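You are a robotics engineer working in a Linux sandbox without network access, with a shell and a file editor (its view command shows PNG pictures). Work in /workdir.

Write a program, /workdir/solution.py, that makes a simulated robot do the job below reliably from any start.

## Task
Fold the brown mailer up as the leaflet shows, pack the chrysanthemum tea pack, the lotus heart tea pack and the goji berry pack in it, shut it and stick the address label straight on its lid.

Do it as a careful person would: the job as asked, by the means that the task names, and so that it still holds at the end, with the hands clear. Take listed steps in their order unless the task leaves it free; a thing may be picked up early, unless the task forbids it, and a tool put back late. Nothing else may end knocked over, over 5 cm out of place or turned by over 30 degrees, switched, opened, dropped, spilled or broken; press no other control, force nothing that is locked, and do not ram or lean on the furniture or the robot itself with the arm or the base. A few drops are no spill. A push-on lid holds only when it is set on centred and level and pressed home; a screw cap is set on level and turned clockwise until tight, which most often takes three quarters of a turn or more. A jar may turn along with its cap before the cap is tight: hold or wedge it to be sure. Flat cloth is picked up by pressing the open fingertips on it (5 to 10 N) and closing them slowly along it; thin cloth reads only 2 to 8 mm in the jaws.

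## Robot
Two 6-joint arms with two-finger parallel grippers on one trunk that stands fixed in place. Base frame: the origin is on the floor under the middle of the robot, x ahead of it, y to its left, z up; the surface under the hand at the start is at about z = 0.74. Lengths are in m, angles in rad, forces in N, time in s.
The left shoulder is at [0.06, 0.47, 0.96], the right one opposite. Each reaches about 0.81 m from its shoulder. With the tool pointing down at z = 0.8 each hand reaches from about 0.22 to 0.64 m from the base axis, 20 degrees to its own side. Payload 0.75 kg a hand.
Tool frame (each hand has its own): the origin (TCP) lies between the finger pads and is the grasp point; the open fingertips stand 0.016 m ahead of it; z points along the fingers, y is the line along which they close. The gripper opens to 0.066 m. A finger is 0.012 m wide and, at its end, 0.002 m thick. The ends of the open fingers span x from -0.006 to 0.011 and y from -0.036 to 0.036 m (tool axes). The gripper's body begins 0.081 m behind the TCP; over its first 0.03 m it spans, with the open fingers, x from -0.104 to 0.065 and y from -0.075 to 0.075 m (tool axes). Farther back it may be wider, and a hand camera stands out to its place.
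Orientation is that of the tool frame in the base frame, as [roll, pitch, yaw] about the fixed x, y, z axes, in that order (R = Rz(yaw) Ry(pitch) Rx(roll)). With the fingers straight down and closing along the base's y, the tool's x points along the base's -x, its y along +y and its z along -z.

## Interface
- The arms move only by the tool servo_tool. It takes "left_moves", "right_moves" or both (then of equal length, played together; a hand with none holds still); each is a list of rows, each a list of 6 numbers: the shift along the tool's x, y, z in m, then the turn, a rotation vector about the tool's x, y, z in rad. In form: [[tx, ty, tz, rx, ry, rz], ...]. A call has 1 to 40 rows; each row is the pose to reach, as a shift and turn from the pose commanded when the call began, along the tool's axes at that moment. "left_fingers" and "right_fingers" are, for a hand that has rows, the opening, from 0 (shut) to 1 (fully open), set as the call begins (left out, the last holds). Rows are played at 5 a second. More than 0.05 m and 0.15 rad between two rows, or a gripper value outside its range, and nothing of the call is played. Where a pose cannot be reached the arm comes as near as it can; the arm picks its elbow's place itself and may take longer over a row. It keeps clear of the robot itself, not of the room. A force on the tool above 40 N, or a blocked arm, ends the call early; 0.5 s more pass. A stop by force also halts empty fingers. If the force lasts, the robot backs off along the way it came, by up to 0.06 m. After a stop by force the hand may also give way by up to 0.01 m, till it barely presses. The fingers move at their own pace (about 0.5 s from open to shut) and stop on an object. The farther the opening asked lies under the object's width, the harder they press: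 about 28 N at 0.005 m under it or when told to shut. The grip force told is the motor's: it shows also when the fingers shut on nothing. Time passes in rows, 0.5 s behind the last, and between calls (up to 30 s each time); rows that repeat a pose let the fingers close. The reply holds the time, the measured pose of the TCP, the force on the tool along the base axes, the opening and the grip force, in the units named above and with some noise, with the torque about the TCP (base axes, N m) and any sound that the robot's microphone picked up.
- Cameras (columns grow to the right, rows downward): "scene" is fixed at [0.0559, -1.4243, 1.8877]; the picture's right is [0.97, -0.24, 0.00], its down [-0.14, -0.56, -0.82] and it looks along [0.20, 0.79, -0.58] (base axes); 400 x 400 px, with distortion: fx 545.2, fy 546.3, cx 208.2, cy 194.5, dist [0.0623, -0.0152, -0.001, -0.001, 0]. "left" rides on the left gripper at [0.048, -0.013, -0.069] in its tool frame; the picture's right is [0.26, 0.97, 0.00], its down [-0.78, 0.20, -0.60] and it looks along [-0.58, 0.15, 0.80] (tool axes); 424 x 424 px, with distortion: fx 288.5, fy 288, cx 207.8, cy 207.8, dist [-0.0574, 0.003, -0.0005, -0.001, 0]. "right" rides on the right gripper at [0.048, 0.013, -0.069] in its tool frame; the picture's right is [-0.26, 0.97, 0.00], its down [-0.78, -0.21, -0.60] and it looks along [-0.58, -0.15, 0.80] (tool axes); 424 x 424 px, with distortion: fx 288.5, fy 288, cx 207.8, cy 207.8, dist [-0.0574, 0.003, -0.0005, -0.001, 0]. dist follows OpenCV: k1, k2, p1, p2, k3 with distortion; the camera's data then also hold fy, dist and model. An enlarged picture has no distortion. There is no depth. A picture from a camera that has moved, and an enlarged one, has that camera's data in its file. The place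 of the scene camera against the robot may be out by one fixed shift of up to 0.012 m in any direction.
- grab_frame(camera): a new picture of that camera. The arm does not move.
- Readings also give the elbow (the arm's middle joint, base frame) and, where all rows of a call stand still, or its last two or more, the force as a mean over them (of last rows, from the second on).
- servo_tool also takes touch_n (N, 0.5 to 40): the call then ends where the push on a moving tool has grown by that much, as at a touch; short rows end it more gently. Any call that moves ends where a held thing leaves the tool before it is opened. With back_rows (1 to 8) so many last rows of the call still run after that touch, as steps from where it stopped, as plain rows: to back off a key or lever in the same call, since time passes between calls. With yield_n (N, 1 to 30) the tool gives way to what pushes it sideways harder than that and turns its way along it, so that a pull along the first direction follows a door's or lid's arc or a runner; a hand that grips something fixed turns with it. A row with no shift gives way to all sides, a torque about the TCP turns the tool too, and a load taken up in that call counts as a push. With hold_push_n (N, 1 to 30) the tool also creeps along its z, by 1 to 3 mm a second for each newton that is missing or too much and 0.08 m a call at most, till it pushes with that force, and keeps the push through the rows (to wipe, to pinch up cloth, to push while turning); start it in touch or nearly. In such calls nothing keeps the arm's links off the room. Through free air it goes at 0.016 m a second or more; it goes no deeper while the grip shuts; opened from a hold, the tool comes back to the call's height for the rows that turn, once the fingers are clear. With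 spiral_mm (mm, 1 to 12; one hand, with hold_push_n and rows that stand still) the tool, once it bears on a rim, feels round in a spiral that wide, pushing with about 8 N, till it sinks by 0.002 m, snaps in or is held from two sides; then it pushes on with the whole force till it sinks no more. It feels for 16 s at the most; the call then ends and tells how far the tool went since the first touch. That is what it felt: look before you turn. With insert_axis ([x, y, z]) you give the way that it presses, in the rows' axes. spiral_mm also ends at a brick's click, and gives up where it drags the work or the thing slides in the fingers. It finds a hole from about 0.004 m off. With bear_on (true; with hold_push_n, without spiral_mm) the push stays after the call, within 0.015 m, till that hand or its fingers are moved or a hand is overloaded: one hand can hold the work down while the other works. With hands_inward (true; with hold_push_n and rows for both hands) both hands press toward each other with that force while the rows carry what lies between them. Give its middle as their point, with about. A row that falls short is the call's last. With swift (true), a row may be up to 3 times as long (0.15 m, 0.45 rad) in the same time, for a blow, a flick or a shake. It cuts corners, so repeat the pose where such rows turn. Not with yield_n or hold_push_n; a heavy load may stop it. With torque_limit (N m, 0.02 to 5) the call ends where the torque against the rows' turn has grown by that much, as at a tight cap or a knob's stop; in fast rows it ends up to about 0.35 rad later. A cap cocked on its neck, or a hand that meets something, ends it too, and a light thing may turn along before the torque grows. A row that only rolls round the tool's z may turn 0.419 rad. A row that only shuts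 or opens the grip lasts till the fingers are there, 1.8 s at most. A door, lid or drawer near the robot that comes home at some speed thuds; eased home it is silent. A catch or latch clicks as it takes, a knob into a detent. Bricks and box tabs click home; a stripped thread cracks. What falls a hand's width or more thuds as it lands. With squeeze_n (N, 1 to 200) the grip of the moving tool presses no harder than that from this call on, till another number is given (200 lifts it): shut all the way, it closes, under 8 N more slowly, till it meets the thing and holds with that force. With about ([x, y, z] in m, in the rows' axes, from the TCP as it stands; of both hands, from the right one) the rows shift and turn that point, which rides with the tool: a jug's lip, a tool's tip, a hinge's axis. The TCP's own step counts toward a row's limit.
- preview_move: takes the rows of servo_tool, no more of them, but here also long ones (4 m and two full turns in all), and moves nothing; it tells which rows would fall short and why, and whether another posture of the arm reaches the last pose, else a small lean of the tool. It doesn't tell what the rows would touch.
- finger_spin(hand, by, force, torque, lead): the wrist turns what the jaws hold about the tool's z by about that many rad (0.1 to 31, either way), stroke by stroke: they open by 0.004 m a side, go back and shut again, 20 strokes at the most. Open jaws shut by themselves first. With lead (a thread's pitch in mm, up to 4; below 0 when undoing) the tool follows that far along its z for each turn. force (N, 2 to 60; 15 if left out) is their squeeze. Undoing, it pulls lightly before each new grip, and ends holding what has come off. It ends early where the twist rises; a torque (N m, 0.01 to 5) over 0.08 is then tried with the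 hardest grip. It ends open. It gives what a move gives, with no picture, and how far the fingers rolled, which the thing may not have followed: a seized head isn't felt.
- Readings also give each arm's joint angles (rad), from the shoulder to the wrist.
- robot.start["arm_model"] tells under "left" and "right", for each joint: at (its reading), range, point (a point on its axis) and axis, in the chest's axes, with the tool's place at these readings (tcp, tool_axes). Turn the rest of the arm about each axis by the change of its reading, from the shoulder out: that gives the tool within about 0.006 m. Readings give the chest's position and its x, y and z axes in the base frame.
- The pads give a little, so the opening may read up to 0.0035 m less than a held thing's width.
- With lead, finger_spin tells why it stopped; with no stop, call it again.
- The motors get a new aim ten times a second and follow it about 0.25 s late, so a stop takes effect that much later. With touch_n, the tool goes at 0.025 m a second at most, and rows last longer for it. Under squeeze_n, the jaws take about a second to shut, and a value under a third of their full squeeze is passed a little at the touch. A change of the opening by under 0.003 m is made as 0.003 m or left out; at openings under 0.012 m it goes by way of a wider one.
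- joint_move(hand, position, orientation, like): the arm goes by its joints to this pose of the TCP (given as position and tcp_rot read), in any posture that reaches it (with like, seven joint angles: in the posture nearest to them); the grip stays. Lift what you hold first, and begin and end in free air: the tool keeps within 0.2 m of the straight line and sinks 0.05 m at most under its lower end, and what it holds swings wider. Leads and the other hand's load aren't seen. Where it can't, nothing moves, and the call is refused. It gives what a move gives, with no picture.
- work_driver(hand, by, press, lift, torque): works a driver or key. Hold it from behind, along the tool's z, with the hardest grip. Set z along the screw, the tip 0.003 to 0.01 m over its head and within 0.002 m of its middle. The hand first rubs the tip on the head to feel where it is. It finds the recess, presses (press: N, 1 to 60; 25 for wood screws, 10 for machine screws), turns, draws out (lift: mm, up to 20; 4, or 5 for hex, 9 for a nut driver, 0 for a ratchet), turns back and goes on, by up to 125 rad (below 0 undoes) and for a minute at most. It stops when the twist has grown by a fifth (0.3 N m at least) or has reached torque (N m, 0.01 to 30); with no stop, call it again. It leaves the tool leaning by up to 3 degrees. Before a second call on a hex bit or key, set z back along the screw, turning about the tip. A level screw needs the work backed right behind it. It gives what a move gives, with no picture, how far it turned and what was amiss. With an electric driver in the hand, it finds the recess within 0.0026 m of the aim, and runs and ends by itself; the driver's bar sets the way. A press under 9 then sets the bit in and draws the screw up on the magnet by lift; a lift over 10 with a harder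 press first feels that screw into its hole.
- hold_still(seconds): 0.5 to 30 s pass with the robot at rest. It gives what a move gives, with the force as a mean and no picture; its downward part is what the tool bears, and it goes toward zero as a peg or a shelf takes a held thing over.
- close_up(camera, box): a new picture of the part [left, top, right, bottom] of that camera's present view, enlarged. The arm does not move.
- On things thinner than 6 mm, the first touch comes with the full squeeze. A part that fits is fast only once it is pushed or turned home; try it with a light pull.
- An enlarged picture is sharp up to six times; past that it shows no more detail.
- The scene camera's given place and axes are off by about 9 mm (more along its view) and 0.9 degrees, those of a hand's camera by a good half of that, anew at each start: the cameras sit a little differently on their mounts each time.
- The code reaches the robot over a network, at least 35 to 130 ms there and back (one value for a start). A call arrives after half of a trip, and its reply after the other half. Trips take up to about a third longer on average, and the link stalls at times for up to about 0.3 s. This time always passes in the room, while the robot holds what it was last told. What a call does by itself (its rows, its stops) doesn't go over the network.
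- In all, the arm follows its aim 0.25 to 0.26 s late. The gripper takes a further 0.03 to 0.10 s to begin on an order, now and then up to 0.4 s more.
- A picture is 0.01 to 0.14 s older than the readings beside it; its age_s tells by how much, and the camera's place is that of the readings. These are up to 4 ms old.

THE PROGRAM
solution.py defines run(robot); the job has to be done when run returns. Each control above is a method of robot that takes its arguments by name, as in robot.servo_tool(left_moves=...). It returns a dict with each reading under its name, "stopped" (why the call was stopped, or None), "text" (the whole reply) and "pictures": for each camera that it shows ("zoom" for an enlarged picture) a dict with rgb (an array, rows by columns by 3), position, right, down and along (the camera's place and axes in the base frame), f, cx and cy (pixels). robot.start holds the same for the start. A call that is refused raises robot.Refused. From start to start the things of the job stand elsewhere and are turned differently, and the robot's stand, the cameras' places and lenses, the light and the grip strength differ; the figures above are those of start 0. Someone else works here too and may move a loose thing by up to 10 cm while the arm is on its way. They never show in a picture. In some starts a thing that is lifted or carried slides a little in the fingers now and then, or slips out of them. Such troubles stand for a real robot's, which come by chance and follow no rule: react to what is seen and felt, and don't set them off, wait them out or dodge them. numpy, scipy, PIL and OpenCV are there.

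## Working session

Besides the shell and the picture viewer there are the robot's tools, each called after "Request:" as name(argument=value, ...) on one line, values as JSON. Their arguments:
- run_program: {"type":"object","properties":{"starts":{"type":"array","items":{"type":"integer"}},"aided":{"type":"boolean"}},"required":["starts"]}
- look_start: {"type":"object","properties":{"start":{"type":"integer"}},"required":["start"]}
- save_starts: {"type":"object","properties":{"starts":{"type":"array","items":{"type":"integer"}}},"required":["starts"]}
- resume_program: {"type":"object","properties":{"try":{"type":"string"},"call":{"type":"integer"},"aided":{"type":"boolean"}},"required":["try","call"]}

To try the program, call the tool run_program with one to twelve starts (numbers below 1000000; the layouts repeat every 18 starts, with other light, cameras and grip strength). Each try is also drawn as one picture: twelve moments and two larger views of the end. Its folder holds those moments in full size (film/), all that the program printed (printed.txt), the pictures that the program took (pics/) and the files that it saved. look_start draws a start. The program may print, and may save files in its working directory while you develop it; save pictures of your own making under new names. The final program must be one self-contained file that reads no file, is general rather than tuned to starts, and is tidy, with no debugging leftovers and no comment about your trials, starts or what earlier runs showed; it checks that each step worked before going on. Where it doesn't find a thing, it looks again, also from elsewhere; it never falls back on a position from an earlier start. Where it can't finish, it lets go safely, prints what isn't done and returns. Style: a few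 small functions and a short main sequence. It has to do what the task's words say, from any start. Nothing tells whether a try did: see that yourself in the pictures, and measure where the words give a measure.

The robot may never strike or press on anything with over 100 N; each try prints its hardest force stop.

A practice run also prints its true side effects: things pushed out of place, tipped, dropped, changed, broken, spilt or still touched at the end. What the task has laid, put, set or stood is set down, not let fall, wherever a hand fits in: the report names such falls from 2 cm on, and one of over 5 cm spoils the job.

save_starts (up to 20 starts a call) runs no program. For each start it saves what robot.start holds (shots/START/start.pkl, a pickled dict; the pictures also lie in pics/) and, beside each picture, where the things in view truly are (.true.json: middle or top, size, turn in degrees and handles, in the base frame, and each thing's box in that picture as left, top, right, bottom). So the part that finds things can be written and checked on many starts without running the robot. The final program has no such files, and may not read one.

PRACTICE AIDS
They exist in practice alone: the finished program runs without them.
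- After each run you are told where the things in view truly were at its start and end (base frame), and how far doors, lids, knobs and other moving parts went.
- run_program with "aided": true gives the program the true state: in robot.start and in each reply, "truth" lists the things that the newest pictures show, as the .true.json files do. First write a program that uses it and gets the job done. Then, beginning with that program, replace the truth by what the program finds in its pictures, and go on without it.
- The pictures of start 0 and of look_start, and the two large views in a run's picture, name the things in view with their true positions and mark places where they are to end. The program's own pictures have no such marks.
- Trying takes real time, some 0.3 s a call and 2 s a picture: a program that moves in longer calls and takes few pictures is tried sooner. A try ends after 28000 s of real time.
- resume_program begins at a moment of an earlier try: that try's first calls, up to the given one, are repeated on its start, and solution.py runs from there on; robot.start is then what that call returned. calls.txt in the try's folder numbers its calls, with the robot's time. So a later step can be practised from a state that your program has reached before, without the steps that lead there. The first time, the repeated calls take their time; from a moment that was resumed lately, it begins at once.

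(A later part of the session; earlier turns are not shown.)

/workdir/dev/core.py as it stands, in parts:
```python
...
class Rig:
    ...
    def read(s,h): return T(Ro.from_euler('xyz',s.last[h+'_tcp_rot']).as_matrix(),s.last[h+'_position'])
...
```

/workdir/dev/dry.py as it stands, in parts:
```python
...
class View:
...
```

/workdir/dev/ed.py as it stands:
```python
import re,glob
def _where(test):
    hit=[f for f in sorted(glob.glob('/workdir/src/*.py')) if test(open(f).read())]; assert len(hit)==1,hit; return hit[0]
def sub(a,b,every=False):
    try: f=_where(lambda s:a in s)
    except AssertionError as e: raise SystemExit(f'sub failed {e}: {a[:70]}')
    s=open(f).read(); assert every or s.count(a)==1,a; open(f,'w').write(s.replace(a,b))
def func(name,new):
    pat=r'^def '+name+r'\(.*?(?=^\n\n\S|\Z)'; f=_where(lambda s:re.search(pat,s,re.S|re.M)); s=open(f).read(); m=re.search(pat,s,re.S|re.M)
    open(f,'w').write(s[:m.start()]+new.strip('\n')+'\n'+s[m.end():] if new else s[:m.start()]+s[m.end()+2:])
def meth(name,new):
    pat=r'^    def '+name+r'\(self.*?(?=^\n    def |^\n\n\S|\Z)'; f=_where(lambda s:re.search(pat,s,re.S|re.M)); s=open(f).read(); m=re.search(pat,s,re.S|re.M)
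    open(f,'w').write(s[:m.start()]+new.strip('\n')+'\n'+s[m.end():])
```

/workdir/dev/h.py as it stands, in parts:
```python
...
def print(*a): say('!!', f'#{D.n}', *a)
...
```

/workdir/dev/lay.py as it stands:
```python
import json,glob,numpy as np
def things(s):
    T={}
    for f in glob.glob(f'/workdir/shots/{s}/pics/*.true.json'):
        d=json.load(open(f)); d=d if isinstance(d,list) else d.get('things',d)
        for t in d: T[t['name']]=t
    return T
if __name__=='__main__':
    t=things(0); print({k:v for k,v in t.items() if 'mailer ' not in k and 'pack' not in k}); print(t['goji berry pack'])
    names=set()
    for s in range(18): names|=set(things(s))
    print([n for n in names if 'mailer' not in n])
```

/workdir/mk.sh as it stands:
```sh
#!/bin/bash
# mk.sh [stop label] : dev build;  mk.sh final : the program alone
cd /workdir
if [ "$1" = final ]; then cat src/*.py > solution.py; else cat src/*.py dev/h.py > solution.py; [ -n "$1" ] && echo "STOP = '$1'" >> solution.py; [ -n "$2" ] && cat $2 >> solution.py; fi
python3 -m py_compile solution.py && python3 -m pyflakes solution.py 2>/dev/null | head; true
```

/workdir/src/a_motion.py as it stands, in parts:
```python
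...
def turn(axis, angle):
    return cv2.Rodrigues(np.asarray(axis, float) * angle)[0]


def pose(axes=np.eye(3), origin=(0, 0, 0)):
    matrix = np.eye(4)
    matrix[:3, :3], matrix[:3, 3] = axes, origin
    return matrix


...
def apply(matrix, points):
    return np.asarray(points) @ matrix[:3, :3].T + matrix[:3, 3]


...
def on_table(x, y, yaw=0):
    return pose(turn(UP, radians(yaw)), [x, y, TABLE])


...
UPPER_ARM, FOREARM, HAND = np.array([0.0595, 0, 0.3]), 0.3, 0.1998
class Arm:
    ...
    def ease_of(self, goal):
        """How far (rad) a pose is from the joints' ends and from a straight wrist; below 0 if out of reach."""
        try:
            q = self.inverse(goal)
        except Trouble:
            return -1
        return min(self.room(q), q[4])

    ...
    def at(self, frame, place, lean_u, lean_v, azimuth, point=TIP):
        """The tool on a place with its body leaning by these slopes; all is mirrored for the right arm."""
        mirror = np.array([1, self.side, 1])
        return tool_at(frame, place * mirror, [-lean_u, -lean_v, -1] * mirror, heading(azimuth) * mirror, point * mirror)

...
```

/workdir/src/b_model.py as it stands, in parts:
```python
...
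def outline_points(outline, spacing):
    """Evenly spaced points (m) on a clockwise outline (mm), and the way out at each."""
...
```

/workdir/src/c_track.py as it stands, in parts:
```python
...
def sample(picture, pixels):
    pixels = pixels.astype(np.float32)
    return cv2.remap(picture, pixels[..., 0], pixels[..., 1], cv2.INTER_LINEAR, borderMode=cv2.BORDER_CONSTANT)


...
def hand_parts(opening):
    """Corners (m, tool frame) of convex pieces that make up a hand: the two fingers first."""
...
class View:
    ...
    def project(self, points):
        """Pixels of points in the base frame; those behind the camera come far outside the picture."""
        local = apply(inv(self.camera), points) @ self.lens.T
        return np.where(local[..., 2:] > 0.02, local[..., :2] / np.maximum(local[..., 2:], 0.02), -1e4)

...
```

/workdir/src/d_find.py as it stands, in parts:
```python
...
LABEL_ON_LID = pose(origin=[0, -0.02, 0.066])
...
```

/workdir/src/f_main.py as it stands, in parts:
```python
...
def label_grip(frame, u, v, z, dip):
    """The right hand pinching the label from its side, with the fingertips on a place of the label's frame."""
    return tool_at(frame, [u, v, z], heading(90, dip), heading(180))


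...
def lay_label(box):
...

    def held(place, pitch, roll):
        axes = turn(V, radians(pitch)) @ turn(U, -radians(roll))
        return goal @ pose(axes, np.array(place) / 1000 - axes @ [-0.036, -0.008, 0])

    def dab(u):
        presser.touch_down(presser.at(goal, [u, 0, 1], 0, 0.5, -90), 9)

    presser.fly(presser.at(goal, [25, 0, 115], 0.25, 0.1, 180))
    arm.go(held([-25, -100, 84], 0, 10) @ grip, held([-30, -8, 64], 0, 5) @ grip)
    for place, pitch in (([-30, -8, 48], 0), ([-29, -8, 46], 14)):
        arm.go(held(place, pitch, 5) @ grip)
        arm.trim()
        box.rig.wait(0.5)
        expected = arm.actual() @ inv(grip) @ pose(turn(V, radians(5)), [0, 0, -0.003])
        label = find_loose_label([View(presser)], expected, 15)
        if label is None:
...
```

```bash
cd /workdir && cat > /tmp/t.py <<'P'
import sys; sys.path.append('/workdir/dev')
exec(open('/workdir/dev/off.py').read())
from clr import L,R
goal=on_table(.331,-.02)@LABEL_ON_LID
def held(place, pitch, roll):
    axes = turn(V, radians(pitch)) @ turn(U, -radians(roll))
    return goal @ pose(axes, np.array(place) / 1000 - axes @ [-0.036, -0.008, 0])
lab=held([-29,-8,46],14,5); H=lab@label_grip(np.eye(4),-36,-8,0,0)
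pts=apply(lab,outline_points([(-46,-34),(-46,34),(46,34),(46,-34)],4)[0])
out=[]
for u,v,z,lu,lv,az in itertools.product((0,20,40),(-10,10,30),(100,120),(0,.12,.25),(.15,.3),(150,180,210)):
    M=L.at(goal,[u,v,z],lu,lv,az); v_=View.__new__(View); v_.camera=M@L.mount; v_.lens=np.array([[288,0,208],[0,288,208],[0,0,1.]])
    clear=np.zeros((424,424),np.float32); clear[6:-6,6:-6]=1
    for m,parts in ((M,hand_parts(66)[:2]),(H,hand_parts(0))):
        for part in parts:
            px=v_.project(apply(m,part))
            if abs(px).max()<5000: cv2.fillConvexPoly(clear,cv2.convexHull(np.int32(px)),0)
    clear=cv2.erode(clear,np.ones((11,11)))
    vis=sample(clear,v_.project(pts)[None]).mean(); w=norm(M[:3,3]-HAND*M[:3,2]-L.shoulder); c=apply(inv(lab),v_.camera[:3,3]); ang=degrees(np.arctan2(norm(c[:2]),c[2]))
    if w<.59 and L.ease_of(M)>.15: out.append((round(vis-ang/150,2),round(vis,2),round(ang),round(w,3),u,v,z,lu,lv,az))
for o in sorted(out)[::-1][:6]: print(o)
P
python3 /tmp/t.py
```

```text
(np.float64(0.77), np.float32(0.86), 14, np.float64(0.581), 20, 10, 120, 0.25, 0.3, 210)
(np.float64(0.77), np.float32(0.86), 13, np.float64(0.576), 20, 10, 100, 0.25, 0.3, 210)
(np.float64(0.75), np.float32(0.84), 13, np.float64(0.566), 20, 30, 120, 0.25, 0.3, 210)
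(np.float64(0.74), np.float32(0.85), 17, np.float64(0.583), 20, 10, 120, 0.25, 0.3, 180)
(np.float64(0.74), np.float32(0.85), 17, np.float64(0.567), 20, 10, 120, 0.12, 0.3, 210)
(np.float64(0.74), np.float32(0.79), 7, np.float64(0.588), 40, 10, 100, 0.25, 0.3, 210)
```

```bash
cd /workdir && cat > /tmp/e.py <<'P'
from ed import *
sub("presser.at(goal, [25, 0, 115], 0.25, 0.1, 180)", "presser.at(goal, [20, 20, 115], 0.25, 0.3, 200)")
P
PYTHONPATH=$PYTHONPATH:dev python3 /tmp/e.py; python3 dev/dry.py 0 9 10 11 2>&1 | grep -i "label\|Error\|line" | cut -c1-200; ./mk.sh
```

```text
take_label r.feeder ALL 4..4
fold_wing r.label 10:8
lay_label r.feeder 10:2
```

Request:
run_program(starts=[10,2,57,26,31,27,35,33,23,24,29,22], aided=true)

```text
start 10: the program ran to its end; ended at 604 s after 358 calls; force stops 0; side effects: none; picture: runs/073_start10/film.png
truly, at the start (base frame, m): brown mailer middle [0.288, 0.102, 0.741], turned -101.0 degrees; chrysanthemum tea pack middle [0.497, 0.476, 0.756], turned 108.0 degrees; brown mailer inside top [0.292, 0.101, 0.743], turned -101.0 degrees; lotus heart tea pack middle [0.411, 0.454, 0.756], turned 101.0 degrees; goji berry pack middle [0.326, 0.432, 0.756], turned 107.0 degrees; brown mailer right outer wall middle [0.264, -0.027, 0.741], turned to 0.0 degrees (shut 90.0, open 0.0); brown mailer right back ear middle [0.355, -0.034, 0.741], turned to 0.0 degrees (shut 90.0, open 0.0); brown mailer right wall top middle [0.258, -0.062, 0.741], turned to -0.0 degrees (shut 90.0, open 0.0); brown mailer back wall middle [0.378, 0.085, 0.741], turned to -0.0 degrees (shut 90.0, open 0.0); brown mailer right front ear middle [0.177, -0.001, 0.741], turned to -0.0 degrees (shut 90.0, open 0.0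); brown mailer right inner wall middle [0.251, -0.097, 0.741], turned to -0.0 degrees (shut 90.0, open 0.0); brown mailer front wall middle [0.199, 0.118, 0.741], turned to -0.0 degrees (shut 90.0, open 0.0); brown mailer right lid wing middle [0.447, -0.041, 0.741], turned to 0.0 degrees (shut 90.0, open 0.0); brown mailer lid middle [0.467, 0.068, 0.741], turned to -0.0 degrees (shut 90.0, open 0.0); brown mailer left outer wall middle [0.312, 0.23, 0.741], turned to 0.0 degrees (shut 90.0, open 0.0); brown mailer left back ear middle [0.399, 0.204, 0.741], turned to 0.0 degrees (shut 90.0, open 0.0)
truly, at the end (base frame, m): brown mailer middle [0.315, 0.004, 0.741], turned -88.0 degrees; chrysanthemum tea pack middle [0.497, 0.476, 0.756], turned 108.0 degrees; brown mailer inside top [0.319, 0.004, 0.743], turned -88.0 degrees; lotus heart tea pack middle [0.411, 0.454, 0.756], turned 101.0 degrees; goji berry pack middle [0.326, 0.432, 0.756], turned 107.0 degrees; brown mailer right front ear middle [0.254, -0.119, 0.773], turned to -12.7 degrees (shut 90.0, open 0.0); brown mailer front wall middle [0.256, 0.002, 0.774], turned to 90.0 degrees (shut 90.0, open 0.0); brown mailer right lid wing middle [0.392, -0.105, 0.864], turned to 0.1 degrees (shut 90.0, open 0.0); brown mailer lid middle [0.388, 0.006, 0.863], turned to 0.4 degrees (shut 90.0, open 0.0); brown mailer tuck flap middle [0.398, 0.006, 0.949], turned to -0.1 degrees (shut 90.0, open 0.0); brown mailer right outer wall middle [0.319, -0.127, 0.742], turned to 0.1 degrees (shut 90.0, open 0.0); brown mailer back wall middle [0.378, 0.006, 0.774], turned to 83.1 degrees (shut 90.0, open 0.0); brown mailer right back ear middle [0.392, -0.113, 0.771], turned to -24.4 degrees (shut 90.0, open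 0.0); brown mailer right wall top middle [0.32, -0.163, 0.742], turned to -0.1 degrees (shut 90.0, open 0.0); brown mailer left wall top middle [0.312, 0.099, 0.808], turned to 70.3 degrees (shut 90.0, open 0.0); brown mailer left lid wing middle [0.384, 0.117, 0.864], turned to 3.1 degrees (shut 90.0, open 0.0)
truly, parts that move: brown mailer right outer wall turns from 90 (shut) to 0 (open) degrees: 0 at the start, 0 to 0.4 on the way, 0.1 at the end; brown mailer right back ear turns from 90 (shut) to 0 (open) degrees: 0 at the start, -63.6 to 0 on the way, -24.4 at the end; brown mailer right wall top turns from 90 (shut) to 0 (open) degrees: -0 at the start, -0.1 to 0.2 on the way, -0.1 at the end; brown mailer back wall turns from 90 (shut) to 0 (open) degrees: -0 at the start, -0 to 159 on the way, 83.1 at the end; brown mailer right front ear turns from 90 (shut) to 0 (open) degrees: -0 at the start, -30.6 to -0 on the way, -12.7 at the end; brown mailer right inner wall turns from 90 (shut) to 0 (open) degrees: -0 at the start, -0 to 0.1 on the way, 0.1 at the end; brown mailer front wall turns from 90 (shut) to 0 (open) degrees: -0 at the start, -0 to 147.7 on the way, 90 at the end; brown mailer right lid wing turns from 90 (shut) to 0 (open) degrees: 0 at the start, 0 to 4 on the way, 0.1 at the end

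start 2: the program ran to its end; ended at 1045 s after 645 calls; force stops 0; side effects: none; picture: runs/073_start2/film.png
truly, at the start (base frame, m): brown mailer middle [0.311, -0.026, 0.741], turned -106.0 degrees; chrysanthemum tea pack middle [0.526, 0.383, 0.756], turned 103.0 degrees; brown mailer inside top [0.315, -0.027, 0.743], turned -106.0 degrees; lotus heart tea pack middle [0.44, 0.367, 0.756], turned 96.0 degrees; goji berry pack middle [0.353, 0.352, 0.756], turned 102.0 degrees; address label middle [0.331, -0.409, 0.815], turned -109.0 degrees; brown mailer front wall middle [0.223, -0.001, 0.741], turned to 0.0 degrees (shut 90.0, open 0.0); brown mailer left inner wall middle [0.365, 0.169, 0.742], turned to -0.0 degrees (shut 90.0, open 0.0); brown mailer right outer wall middle [0.276, -0.152, 0.741], turned to 0.0 degrees (shut 90.0, open 0.0); brown mailer back wall middle [0.4, -0.05, 0.741], turned to -0.0 degrees (shut 90.0, open 0.0); brown mailer left wall top middle [0.356, 0.135, 0.742], turned to -0.0 degrees (shut 90.0, open 0.0); brown mailer right wall top middle [0.267, -0.186, 0.741], turned to -0.0 degrees (shut 90.0, open 0.0); brown mailer right back ear middle [0.366, -0.167, 0.741], turned to 0.0 degrees (shut 90.0, open 0.0); brown mailer left outer wall middle [0.346, 0.101, 0.741], turned to 0.0 degrees (shut 90.0, open 0.0); brown mailer right inner wall middle [0.257, -0.22, 0.741], turned to -0.0 degrees (shut 90.0, open 0.0); tea board middle [0.44, 0.367, 0.744], turned 100.0 degrees
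truly, at the end (base frame, m): address label middle [0.332, -0.037, 0.806], turned -90.0 degrees; brown mailer right wall top middle [0.329, -0.111, 0.807], turned to 90.0 degrees (shut 90.0, open 0.0); brown mailer left wall top middle [0.328, 0.079, 0.806], turned to 91.0 degrees (shut 90.0, open 0.0); brown mailer right outer wall middle [0.329, -0.114, 0.774], turned to 89.6 degrees (shut 90.0, open 0.0); brown mailer right lid wing middle [0.33, -0.103, 0.78], turned to 89.8 degrees (shut 90.0, open 0.0); brown mailer left lid wing middle [0.329, 0.071, 0.78], turned to 90.0 degrees (shut 90.0, open 0.0); brown mailer left outer wall middle [0.328, 0.083, 0.774], turned to 89.6 degrees (shut 90.0, open 0.0); brown mailer right inner wall middle [0.329, -0.107, 0.775], turned to 89.4 degrees (shut 90.0, open 0.0); brown mailer left inner wall middle [0.328, 0.076, 0.774], turned to 88.4 degrees (shut 90.0, open 0.0); brown mailer lid middle [0.329, -0.016, 0.804], turned to 91.4 degrees (shut 90.0, open 0.0); brown mailer front wall middle [0.269, -0.016, 0.774], turned to 89.4 degrees (shut 90.0, open 0.0); brown mailer back wall middle [0.387, -0.016, 0.774], turned to 90.9 degrees (shut 90.0, open 0.0); label feeder middle [0.37, -0.418, 0.777], turned -110.0 degrees; tea board middle [0.44, 0.367, 0.744], turned 100.0 degrees
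truly, parts that move: brown mailer front wall turns from 90 (shut) to 0 (open) degrees: 0 at the start, 0 to 146.5 on the way, 89.4 at the end; brown mailer left inner wall turns from 90 (shut) to 0 (open) degrees: -0 at the start, -0 to 109.2 on the way, 88.4 at the end; brown mailer right outer wall turns from 90 (shut) to 0 (open) degrees: 0 at the start, 0 to 90.4 on the way, 89.6 at the end; brown mailer back wall turns from 90 (shut) to 0 (open) degrees: -0 at the start, -0 to 152.6 on the way, 90.9 at the end; brown mailer left wall top turns from 90 (shut) to 0 (open) degrees: -0 at the start, -0.3 to 99.3 on the way, 91 at the end; brown mailer right wall top turns from 90 (shut) to 0 (open) degrees: -0 at the start, -0.1 to 99.3 on the way, 90 at the end; brown mailer right back ear turns from 90 (shut) to 0 (open) degrees: 0 at the start, -42.2 to 162.4 on the way, 89.5 at the end; brown mailer left outer wall turns from 90 (shut) to 0 (open) degrees: 0 at the start, -0.2 to 90.4 on the way, 89.6 at the end

start 57: the program ran to its end; ended at 1058 s after 649 calls; force stops 0; side effects: none; picture: runs/073_start57/film.png
truly, at the start (base frame, m): brown mailer middle [0.328, -0.001, 0.741], turned -94.0 degrees; chrysanthemum tea pack middle [0.521, 0.203, 0.756], turned -4.0 degrees; brown mailer inside top [0.332, -0.001, 0.743], turned -94.0 degrees; lotus heart tea pack middle [0.532, 0.29, 0.756], turned -11.0 degrees; goji berry pack middle [0.543, 0.378, 0.756], turned -5.0 degrees; address label middle [0.382, -0.39, 0.815], turned -79.0 degrees; brown mailer left inner wall middle [0.34, 0.201, 0.742], turned to -0.0 degrees (shut 90.0, open 0.0); brown mailer left wall top middle [0.338, 0.165, 0.742], turned to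 -0.0 degrees (shut 90.0, open 0.0); brown mailer left outer wall middle [0.336, 0.13, 0.741], turned to 0.0 degrees (shut 90.0, open 0.0); brown mailer left back ear middle [0.425, 0.114, 0.741], turned to 0.0 degrees (shut 90.0, open 0.0); brown mailer left front ear middle [0.245, 0.125, 0.741], turned to -0.0 degrees (shut 90.0, open 0.0); brown mailer front wall middle [0.237, 0.005, 0.741], turned to 0.0 degrees (shut 90.0, open 0.0); brown mailer right front ear middle [0.23, -0.117, 0.741], turned to -0.0 degrees (shut 90.0, open 0.0); brown mailer right outer wall middle [0.32, -0.132, 0.741], turned to 0.0 degrees (shut 90.0, open 0.0); tea board middle [0.532, 0.29, 0.744], turned -7.0 degrees; brown mailer right wall top middle [0.318, -0.168, 0.741], turned to -0.0 degrees (shut 90.0, open 0.0)
truly, at the end (base frame, m): address label middle [0.317, -0.031, 0.806], turned -89.0 degrees; brown mailer left wall top middle [0.314, 0.085, 0.807], turned to 89.1 degrees (shut 90.0, open 0.0); brown mailer right wall top middle [0.318, -0.105, 0.806], turned to 91.8 degrees (shut 90.0, open 0.0); brown mailer left outer wall middle [0.314, 0.089, 0.774], turned to 89.6 degrees (shut 90.0, open 0.0); brown mailer left lid wing middle [0.315, 0.077, 0.78], turned to 90.8 degrees (shut 90.0, open 0.0); brown mailer left inner wall middle [0.314, 0.082, 0.775], turned to 90.3 degrees (shut 90.0, open 0.0); brown mailer right outer wall middle [0.318, -0.108, 0.774], turned to 89.6 degrees (shut 90.0, open 0.0); brown mailer right lid wing middle [0.319, -0.097, 0.78], turned to 90.3 degrees (shut 90.0, open 0.0); brown mailer right inner wall middle [0.318, -0.101, 0.774], turned to 87.6 degrees (shut 90.0, open 0.0); brown mailer lid middle [0.317, -0.01, 0.804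], turned to 91.5 degrees (shut 90.0, open 0.0); brown mailer front wall middle [0.257, -0.011, 0.774], turned to 89.4 degrees (shut 90.0, open 0.0); brown mailer back wall middle [0.374, -0.009, 0.774], turned to 90.8 degrees (shut 90.0, open 0.0); label feeder middle [0.422, -0.383, 0.777], turned -79.0 degrees; tea board middle [0.532, 0.29, 0.744], turned -7.0 degrees
truly, parts that move: brown mailer left inner wall turns from 90 (shut) to 0 (open) degrees: -0 at the start, -0 to 108.9 on the way, 90.3 at the end; brown mailer left wall top turns from 90 (shut) to 0 (open) degrees: -0 at the start, -0.4 to 99.3 on the way, 89.1 at the end; brown mailer left outer wall turns from 90 (shut) to 0 (open) degrees: 0 at the start, -0.2 to 90.4 on the way, 89.6 at the end; brown mailer left back ear turns from 90 (shut) to 0 (open) degrees: 0 at the start, -52.5 to 163.1 on the way, 89.5 at the end; brown mailer left front ear turns from 90 (shut) to 0 (open) degrees: -0 at the start, -27.5 to 156.7 on the way, 89.5 at the end; brown mailer front wall turns from 90 (shut) to 0 (open) degrees: 0 at the start, 0 to 146.4 on the way, 89.4 at the end; brown mailer right front ear turns from 90 (shut) to 0 (open) degrees: -0 at the start, -27.5 to 154.6 on the way, 89.7 at the end; brown mailer right outer wall turns from 90 (shut) to 0 (open) degrees: 0 at the start, 0 to 90.4 on the way, 89.6 at the end

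start 26: the program ran to its end; ended at 444 s after 275 calls; force stops 1, the hardest at 40 N; side effects: none; picture: runs/073_start26/film.png
truly, at the start (base frame, m): brown mailer middle [0.319, 0.044, 0.741], turned -71.0 degrees; chrysanthemum tea pack middle [0.597, 0.312, 0.756], turned 80.0 degrees; brown mailer inside top [0.323, 0.045, 0.743], turned -71.0 degrees; lotus heart tea pack middle [0.511, 0.332, 0.756], turned 73.0 degrees; goji berry pack middle [0.426, 0.352, 0.756], turned 79.0 degrees; brown mailer right front ear middle [0.275, -0.101, 0.741], turned to -0.0 degrees (shut 90.0, open 0.0); brown mailer front wall middle [0.233, 0.013, 0.741], turned to 0.0 degrees (shut 90.0, open 0.0); brown mailer right outer wall middle [0.363, -0.08, 0.741], turned to 0.0 degrees (shut 90.0, open 0.0); brown mailer right wall top middle [0.375, -0.114, 0.741], turned to -0.0 degrees (shut 90.0, open 0.0); brown mailer right inner wall middle [0.387, -0.147, 0.741], turned to -0.0 degrees (shut 90.0, open 0.0); brown mailer right back ear middle [0.445, -0.041, 0.741], turned to 0.0 degrees (shut 90.0, open 0.0); brown mailer back wall middle [0.406, 0.074, 0.741], turned to -0.0 degrees (shut 90.0, open 0.0); brown mailer left front ear middle [0.194, 0.128, 0.741], turned to -0.0 degrees (shut 90.0, open 0.0); brown mailer left outer wall middle [0.276, 0.167, 0.741], turned to 0.0 degrees (shut 90.0, open 0.0); tea board middle [0.511, 0.332, 0.744], turned 77.0 degrees; brown mailer left back ear middle [0.364, 0.188, 0.741], turned to 0.0 degrees (shut 90.0, open 0.0)
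truly, at the end (base frame, m): brown mailer middle [0.333, -0.018, 0.741], turned -92.0 degrees; chrysanthemum tea pack middle [0.597, 0.312, 0.756], turned 80.0 degrees; brown mailer inside top [0.337, -0.018, 0.743], turned -92.0 degrees; lotus heart tea pack middle [0.511, 0.332, 0.756], turned 73.0 degrees; goji berry pack middle [0.426, 0.352, 0.756], turned 79.0 degrees; address label middle [0.387, -0.363, 0.815], turned -96.0 degrees; brown mailer right front ear middle [0.262, -0.136, 0.772], turned to -10.4 degrees (shut 90.0, open 0.0); brown mailer front wall middle [0.271, -0.016, 0.774], turned to 85.0 degrees (shut 90.0, open 0.0); brown mailer right lid wing middle [0.401, -0.132, 0.864], turned to 0.2 degrees (shut 90.0, open 0.0); brown mailer lid middle [0.406, -0.021, 0.863], turned to -0.3 degrees (shut 90.0, open 0.0); brown mailer tuck flap middle [0.416, -0.021, 0.949], turned to -0.2 degrees (shut 90.0, open 0.0); brown mailer right outer wall middle [0.328, -0.149, 0.742], turned to 0.2 degrees (shut 90.0, open 0.0); brown mailer back wall middle [0.396, -0.02, 0.774], turned to 83.7 degrees (shut 90.0, open 0.0); brown mailer right back ear middle [0.403, -0.139, 0.771], turned to -26.9 degrees (shut 90.0, open 0.0); brown mailer right wall top middle [0.327, -0.185, 0.742], turned to -0.1 degrees (shut 90.0, open 0.0); brown mailer right inner wall middle [0.325, -0.22, 0.742], turned to 0.1 degrees (shut 90.0, open 0.0)
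truly, parts that move: brown mailer right front ear turns from 90 (shut) to 0 (open) degrees: -0 at the start, -25.1 to -0 on the way, -10.4 at the end; brown mailer front wall turns from 90 (shut) to 0 (open) degrees: 0 at the start, 0 to 145.5 on the way, 85 at the end; brown mailer right outer wall turns from 90 (shut) to 0 (open) degrees: 0 at the start, 0 to 0.4 on the way, 0.2 at the end; brown mailer right wall top turns from 90 (shut) to 0 (open) degrees: -0 at the start, -0.1 to 0.2 on the way, -0.1 at the end; brown mailer right inner wall turns from 90 (shut) to 0 (open) degrees: -0 at the start, -0 to 0.1 on the way, 0.1 at the end; brown mailer right back ear turns from 90 (shut) to 0 (open) degrees: 0 at the start, -52 to 0 on the way, -26.9 at the end; brown mailer back wall turns from 90 (shut) to 0 (open) degrees: -0 at the start, -0 to 155.7 on the way, 83.7 at the end; brown mailer left front ear turns from 90 (shut) to 0 (open) degrees: -0 at the start, -25.1 to 38.3 on the way, 38.2 at the end

start 31: the program ran to its end; ended at 475 s after 296 calls; force stops 2, the hardest at 54 N; side effects: none; picture: runs/073_start31/film.png
truly, at the start (base frame, m): brown mailer middle [0.325, -0.067, 0.741], turned -100.0 degrees; chrysanthemum tea pack middle [0.461, 0.272, 0.756], turned -2.0 degrees; brown mailer inside top [0.329, -0.067, 0.743], turned -100.0 degrees; lotus heart tea pack middle [0.469, 0.359, 0.756], turned -9.0 degrees; goji berry pack middle [0.477, 0.447, 0.756], turned -3.0 degrees; address label middle [0.309, -0.412, 0.815], turned -70.0 degrees; brown mailer left inner wall middle [0.358, 0.133, 0.742], turned to -0.0 degrees (shut 90.0, open 0.0); brown mailer left wall top middle [0.353, 0.098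, 0.742], turned to -0.0 degrees (shut 90.0, open 0.0); brown mailer left outer wall middle [0.347, 0.063, 0.741], turned to 0.0 degrees (shut 90.0, open 0.0); brown mailer left front ear middle [0.256, 0.068, 0.741], turned to -0.0 degrees (shut 90.0, open 0.0); brown mailer left back ear middle [0.434, 0.038, 0.741], turned to 0.0 degrees (shut 90.0, open 0.0); tea board middle [0.469, 0.359, 0.744], turned -5.0 degrees; brown mailer front wall middle [0.235, -0.051, 0.741], turned to 0.0 degrees (shut 90.0, open 0.0); brown mailer right front ear middle [0.216, -0.171, 0.741], turned to -0.0 degrees (shut 90.0, open 0.0); brown mailer right outer wall middle [0.303, -0.196, 0.741], turned to 0.0 degrees (shut 90.0, open 0.0); brown mailer back wall middle [0.415, -0.082, 0.741], turned to -0.0 degrees (shut 90.0, open 0.0)
truly, at the end (base frame, m): brown mailer middle [0.344, -0.029, 0.741], turned -83.0 degrees; chrysanthemum tea pack middle [0.461, 0.272, 0.756], turned -2.0 degrees; brown mailer inside top [0.348, -0.028, 0.743], turned -83.0 degrees; lotus heart tea pack middle [0.469, 0.359, 0.756], turned -9.0 degrees; goji berry pack middle [0.477, 0.447, 0.756], turned -3.0 degrees; address label middle [0.309, -0.412, 0.815], turned -70.0 degrees; brown mailer right front ear middle [0.292, -0.157, 0.772], turned to -11.5 degrees (shut 90.0, open 0.0); brown mailer left lid wing middle [0.414, 0.092, 0.862], turned to -0.1 degrees (shut 90.0, open 0.0); brown mailer left front ear middle [0.263, 0.083, 0.772], turned to -11.5 degrees (shut 90.0, open 0.0); brown mailer right lid wing middle [0.441, -0.129, 0.862], turned to -0.3 degrees (shut 90.0, open 0.0); brown mailer tuck flap middle [0.425, -0.019, 0.943], turned to 41.1 degrees (shut 90.0, open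 0.0); brown mailer right wall top middle [0.365, -0.194, 0.742], turned to -0.1 degrees (shut 90.0, open 0.0); brown mailer right outer wall middle [0.36, -0.159, 0.742], turned to 0.0 degrees (shut 90.0, open 0.0); brown mailer right inner wall middle [0.369, -0.229, 0.742], turned to 0.1 degrees (shut 90.0, open 0.0); brown mailer front wall middle [0.282, -0.036, 0.774], turned to 83.2 degrees (shut 90.0, open 0.0); brown mailer left wall top middle [0.324, 0.137, 0.742], turned to -0.1 degrees (shut 90.0, open 0.0)
truly, parts that move: brown mailer left inner wall turns from 90 (shut) to 0 (open) degrees: -0 at the start, -0 to 0.4 on the way, 0.1 at the end; brown mailer left wall top turns from 90 (shut) to 0 (open) degrees: -0 at the start, -0.3 to 0.2 on the way, -0.1 at the end; brown mailer left outer wall turns from 90 (shut) to 0 (open) degrees: 0 at the start, -0.1 to 0.1 on the way, 0 at the end; brown mailer left front ear turns from 90 (shut) to 0 (open) degrees: -0 at the start, -27 to -0 on the way, -11.5 at the end; brown mailer left back ear turns from 90 (shut) to 0 (open) degrees: 0 at the start, -38.2 to 0 on the way, -11.6 at the end; brown mailer front wall turns from 90 (shut) to 0 (open) degrees: 0 at the start, 0 to 146.3 on the way, 83.2 at the end; brown mailer right front ear turns from 90 (shut) to 0 (open) degrees: -0 at the start, -27 to -0 on the way, -11.5 at the end; brown mailer right outer wall turns from 90 (shut) to 0 (open) degrees: 0 at the start, 0 to 0.5 on the way, 0 at the end

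start 27: the program ran to its end; ended at 840 s after 495 calls; force stops 0; side effects: none; picture: runs/073_start27/film.png
truly, at the start (base frame, m): brown mailer middle [0.331, 0.136, 0.741], turned -119.0 degrees; chrysanthemum tea pack middle [0.344, 0.609, 0.756], turned 171.0 degrees; brown mailer inside top [0.334, 0.134, 0.743], turned -119.0 degrees; lotus heart tea pack middle [0.325, 0.523, 0.756], turned 164.0 degrees; goji berry pack middle [0.307, 0.437, 0.756], turned 170.0 degrees; address label middle [0.327, -0.232, 0.815], turned -67.0 degrees; brown mailer right outer wall middle [0.268, 0.021, 0.741], turned to 0.0 degrees (shut 90.0, open 0.0); brown mailer right wall top middle [0.251, -0.011, 0.741], turned to -0.0 degrees (shut 90.0, open 0.0); brown mailer right back ear middle [0.352, -0.014, 0.741], turned to 0.0 degrees (shut 90.0, open 0.0); brown mailer right inner wall middle [0.234, -0.042, 0.741], turned to -0.0 degrees (shut 90.0, open 0.0); brown mailer right front ear middle [0.193, 0.072, 0.741], turned to -0.0 degrees (shut 90.0, open 0.0); brown mailer back wall middle [0.411, 0.092, 0.741], turned to -0.0 degrees (shut 90.0, open 0.0); brown mailer front wall middle [0.25, 0.179, 0.741], turned to 0.0 degrees (shut 90.0, open 0.0); brown mailer right lid wing middle [0.437, -0.049, 0.741], turned to 0.0 degrees (shut 90.0, open 0.0); brown mailer lid middle [0.49, 0.049, 0.741], turned to -0.0 degrees (shut 90.0, open 0.0); tea board middle [0.325, 0.523, 0.744], turned 168.0 degrees
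truly, at the end (base frame, m): brown mailer middle [0.325, 0.108, 0.741], turned -90.0 degrees; chrysanthemum tea pack middle [0.344, 0.609, 0.756], turned 171.0 degrees; brown mailer inside top [0.329, 0.108, 0.743], turned -90.0 degrees; lotus heart tea pack middle [0.325, 0.523, 0.756], turned 164.0 degrees; goji berry pack middle [0.307, 0.437, 0.756], turned 170.0 degrees; address label middle [0.327, -0.232, 0.815], turned -67.0 degrees; brown mailer lid middle [0.386, 0.108, 0.864], turned to -0.9 degrees (shut 90.0, open 0.0); brown mailer left lid wing middle [0.362, 0.194, 0.865], turned to 92.2 degrees (shut 90.0, open 0.0); brown mailer tuck flap middle [0.388, 0.108, 0.95], turned to -0.1 degrees (shut 90.0, open 0.0); brown mailer left wall top middle [0.325, 0.204, 0.807], turned to 89.4 degrees (shut 90.0, open 0.0); brown mailer right lid wing middle [0.362, 0.025, 0.865], turned to 98.9 degrees (shut 90.0, open 0.0); brown mailer front wall middle [0.266, 0.108, 0.774], turned to 89.7 degrees (shut 90.0, open 0.0); brown mailer left inner wall middle [0.325, 0.2, 0.775], turned to 90.0 degrees (shut 90.0, open 0.0); brown mailer left outer wall middle [0.325, 0.207, 0.774], turned to 89.6 degrees (shut 90.0, open 0.0); brown mailer back wall middle [0.384, 0.108, 0.774], turned to 89.4 degrees (shut 90.0, open 0.0); brown mailer right wall top middle [0.325, 0.013, 0.806], turned to 92.4 degrees (shut 90.0, open 0.0)
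truly, parts that move: brown mailer right outer wall turns from 90 (shut) to 0 (open) degrees: 0 at the start, 0 to 90.4 on the way, 89.6 at the end; brown mailer right wall top turns from 90 (shut) to 0 (open) degrees: -0 at the start, -0.1 to 99.4 on the way, 92.4 at the end; brown mailer right back ear turns from 90 (shut) to 0 (open) degrees: 0 at the start, -44.6 to 162.4 on the way, 89.5 at the end; brown mailer right inner wall turns from 90 (shut) to 0 (open) degrees: -0 at the start, -0 to 106.7 on the way, 87 at the end; brown mailer right front ear turns from 90 (shut) to 0 (open) degrees: -0 at the start, -27.9 to 153.9 on the way, 89.5 at the end; brown mailer back wall turns from 90 (shut) to 0 (open) degrees: -0 at the start, -0 to 153.2 on the way, 89.4 at the end; brown mailer front wall turns from 90 (shut) to 0 (open) degrees: 0 at the start, 0 to 146.5 on the way, 89.7 at the end; brown mailer right lid wing turns from 90 (shut) to 0 (open) degrees: 0 at the start, -2.3 to 165.7 on the way, 98.9 at the end

start 35: the program ran to its end; ended at 1040 s after 630 calls; force stops 0; side effects: none; picture: runs/073_start35/film.png
truly, at the start (base frame, m): brown mailer middle [0.364, 0.033, 0.741], turned -97.0 degrees; chrysanthemum tea pack middle [0.454, 0.529, 0.756], turned -151.0 degrees; brown mailer inside top [0.368, 0.033, 0.743], turned -97.0 degrees; lotus heart tea pack middle [0.492, 0.449, 0.756], turned -158.0 degrees; goji berry pack middle [0.53, 0.37, 0.756], turned -152.0 degrees; address label middle [0.414, -0.374, 0.815], turned -94.0 degrees; tea board middle [0.492, 0.449, 0.744], turned -154.0 degrees; brown mailer left inner wall middle [0.388, 0.234, 0.742], turned to -0.0 degrees (shut 90.0, open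 0.0); brown mailer right front ear middle [0.26, -0.076, 0.741], turned to -0.0 degrees (shut 90.0, open 0.0); brown mailer front wall middle [0.273, 0.044, 0.741], turned to 0.0 degrees (shut 90.0, open 0.0); brown mailer right outer wall middle [0.349, -0.097, 0.741], turned to 0.0 degrees (shut 90.0, open 0.0); brown mailer left wall top middle [0.384, 0.199, 0.742], turned to -0.0 degrees (shut 90.0, open 0.0); brown mailer right wall top middle [0.344, -0.132, 0.741], turned to -0.0 degrees (shut 90.0, open 0.0); brown mailer right inner wall middle [0.34, -0.167, 0.741], turned to -0.0 degrees (shut 90.0, open 0.0); brown mailer right back ear middle [0.439, -0.098, 0.741], turned to 0.0 degrees (shut 90.0, open 0.0); brown mailer back wall middle [0.455, 0.022, 0.741], turned to -0.0 degrees (shut 90.0, open 0.0)
truly, at the end (base frame, m): address label middle [0.324, -0.004, 0.806], turned -88.0 degrees; brown mailer left wall top middle [0.318, 0.111, 0.807], turned to 89.6 degrees (shut 90.0, open 0.0); brown mailer right wall top middle [0.324, -0.079, 0.806], turned to 90.5 degrees (shut 90.0, open 0.0); brown mailer left lid wing middle [0.32, 0.103, 0.78], turned to 90.7 degrees (shut 90.0, open 0.0); brown mailer left outer wall middle [0.318, 0.115, 0.774], turned to 89.6 degrees (shut 90.0, open 0.0); brown mailer right lid wing middle [0.325, -0.071, 0.78], turned to 90.3 degrees (shut 90.0, open 0.0); brown mailer right outer wall middle [0.324, -0.082, 0.774], turned to 89.6 degrees (shut 90.0, open 0.0); brown mailer left inner wall middle [0.318, 0.108, 0.775], turned to 89.8 degrees (shut 90.0, open 0.0); brown mailer right inner wall middle [0.324, -0.075, 0.774], turned to 88.9 degrees (shut 90.0, open 0.0); brown mailer lid middle [0.322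, 0.016, 0.804], turned to 91.5 degrees (shut 90.0, open 0.0); brown mailer front wall middle [0.262, 0.014, 0.774], turned to 89.4 degrees (shut 90.0, open 0.0); brown mailer back wall middle [0.38, 0.018, 0.774], turned to 90.8 degrees (shut 90.0, open 0.0); label feeder middle [0.456, -0.372, 0.777], turned -94.0 degrees; tea board middle [0.492, 0.449, 0.744], turned -154.0 degrees
truly, parts that move: brown mailer left inner wall turns from 90 (shut) to 0 (open) degrees: -0 at the start, -0 to 109.7 on the way, 89.8 at the end; brown mailer right front ear turns from 90 (shut) to 0 (open) degrees: -0 at the start, -25.4 to 155.4 on the way, 89.5 at the end; brown mailer front wall turns from 90 (shut) to 0 (open) degrees: 0 at the start, 0 to 145.6 on the way, 89.4 at the end; brown mailer right outer wall turns from 90 (shut) to 0 (open) degrees: 0 at the start, 0 to 90.4 on the way, 89.6 at the end; brown mailer left wall top turns from 90 (shut) to 0 (open) degrees: -0 at the start, -0.3 to 99.3 on the way, 89.6 at the end; brown mailer right wall top turns from 90 (shut) to 0 (open) degrees: -0 at the start, -0.1 to 99.3 on the way, 90.5 at the end; brown mailer right inner wall turns from 90 (shut) to 0 (open) degrees: -0 at the start, -0 to 109.3 on the way, 88.9 at the end; brown mailer right back ear turns from 90 (shut) to 0 (open) degrees: 0 at the start, -53.5 to 161.7 on the way, 89.5 at the end

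start 33: the program ran to its end; ended at 1122 s after 656 calls; force stops 0; side effects: none; picture: runs/073_start33/film.png
truly, at the start (base frame, m): brown mailer middle [0.275, 0.037, 0.741], turned -66.0 degrees; chrysanthemum tea pack middle [0.334, 0.383, 0.756], turned -85.0 degrees; brown mailer inside top [0.278, 0.039, 0.743], turned -66.0 degrees; lotus heart tea pack middle [0.422, 0.386, 0.756], turned -92.0 degrees; goji berry pack middle [0.51, 0.389, 0.756], turned -86.0 degrees; address label middle [0.347, -0.357, 0.815], turned -56.0 degrees; brown mailer right outer wall middle [0.328, -0.082, 0.741], turned to 0.0 degrees (shut 90.0, open 0.0); brown mailer front wall middle [0.191, 0.0, 0.741], turned to 0.0 degrees (shut 90.0, open 0.0); brown mailer right front ear middle [0.242, -0.11, 0.741], turned to -0.0 degrees (shut 90.0, open 0.0); brown mailer back wall middle [0.358, 0.075, 0.741], turned to -0.0 degrees (shut 90.0, open 0.0); brown mailer right wall top middle [0.343, -0.115, 0.741], turned to -0.0 degrees (shut 90.0, open 0.0); brown mailer right back ear middle [0.407, -0.037, 0.741], turned to 0.0 degrees (shut 90.0, open 0.0); tea board middle [0.422, 0.386, 0.744], turned -88.0 degrees; brown mailer right inner wall middle [0.357, -0.147, 0.741], turned to -0.0 degrees (shut 90.0, open 0.0); brown mailer left outer wall middle [0.221, 0.157, 0.741], turned to 0.0 degrees (shut 90.0, open 0.0); brown mailer lid middle [0.44, 0.111, 0.741], turned to -0.0 degrees (shut 90.0, open 0.0)
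truly, at the end (base frame, m): address label middle [0.329, -0.024, 0.806], turned -89.0 degrees; brown mailer left wall top middle [0.326, 0.092, 0.807], turned to 89.6 degrees (shut 90.0, open 0.0); brown mailer right wall top middle [0.33, -0.099, 0.806], turned to 92.2 degrees (shut 90.0, open 0.0); brown mailer left outer wall middle [0.326, 0.095, 0.774], turned to 89.6 degrees (shut 90.0, open 0.0); brown mailer left lid wing middle [0.327, 0.083, 0.78], turned to 91.9 degrees (shut 90.0, open 0.0); brown mailer right outer wall middle [0.33, -0.102, 0.774], turned to 89.6 degrees (shut 90.0, open 0.0); brown mailer right lid wing middle [0.331, -0.09, 0.78], turned to 91.4 degrees (shut 90.0, open 0.0); brown mailer left inner wall middle [0.326, 0.088, 0.775], turned to 89.8 degrees (shut 90.0, open 0.0); brown mailer right inner wall middle [0.33, -0.095, 0.774], turned to 87.2 degrees (shut 90.0, open 0.0); brown mailer lid middle [0.329, -0.003, 0.804], turned to 91.5 degrees (shut 90.0, open 0.0); brown mailer front wall middle [0.269, -0.005, 0.774], turned to 89.4 degrees (shut 90.0, open 0.0); label feeder middle [0.378, -0.333, 0.777], turned -58.0 degrees; brown mailer back wall middle [0.387, -0.002, 0.774], turned to 90.8 degrees (shut 90.0, open 0.0); tea board middle [0.422, 0.386, 0.744], turned -88.0 degrees
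truly, parts that move: brown mailer right outer wall turns from 90 (shut) to 0 (open) degrees: 0 at the start, 0 to 90.4 on the way, 89.6 at the end; brown mailer front wall turns from 90 (shut) to 0 (open) degrees: 0 at the start, 0 to 147.2 on the way, 89.4 at the end; brown mailer right front ear turns from 90 (shut) to 0 (open) degrees: -0 at the start, -28.2 to 153.2 on the way, 89.5 at the end; brown mailer back wall turns from 90 (shut) to 0 (open) degrees: -0 at the start, -0 to 154.8 on the way, 90.8 at the end; brown mailer right wall top turns from 90 (shut) to 0 (open) degrees: -0 at the start, -0.1 to 99.2 on the way, 92.2 at the end; brown mailer right back ear turns from 90 (shut) to 0 (open) degrees: 0 at the start, -50.1 to 163.7 on the way, 89.5 at the end; brown mailer right inner wall turns from 90 (shut) to 0 (open) degrees: -0 at the start, -0 to 108.6 on the way, 87.2 at the end; brown mailer left outer wall turns from 90 (shut) to 0 (open) degrees: 0 at the start, -0.2 to 90.4 on the way, 89.6 at the end

start 23: the program ran to its end; ended at 1117 s after 672 calls; force stops 0; side effects: none; picture: runs/073_start23/film.png
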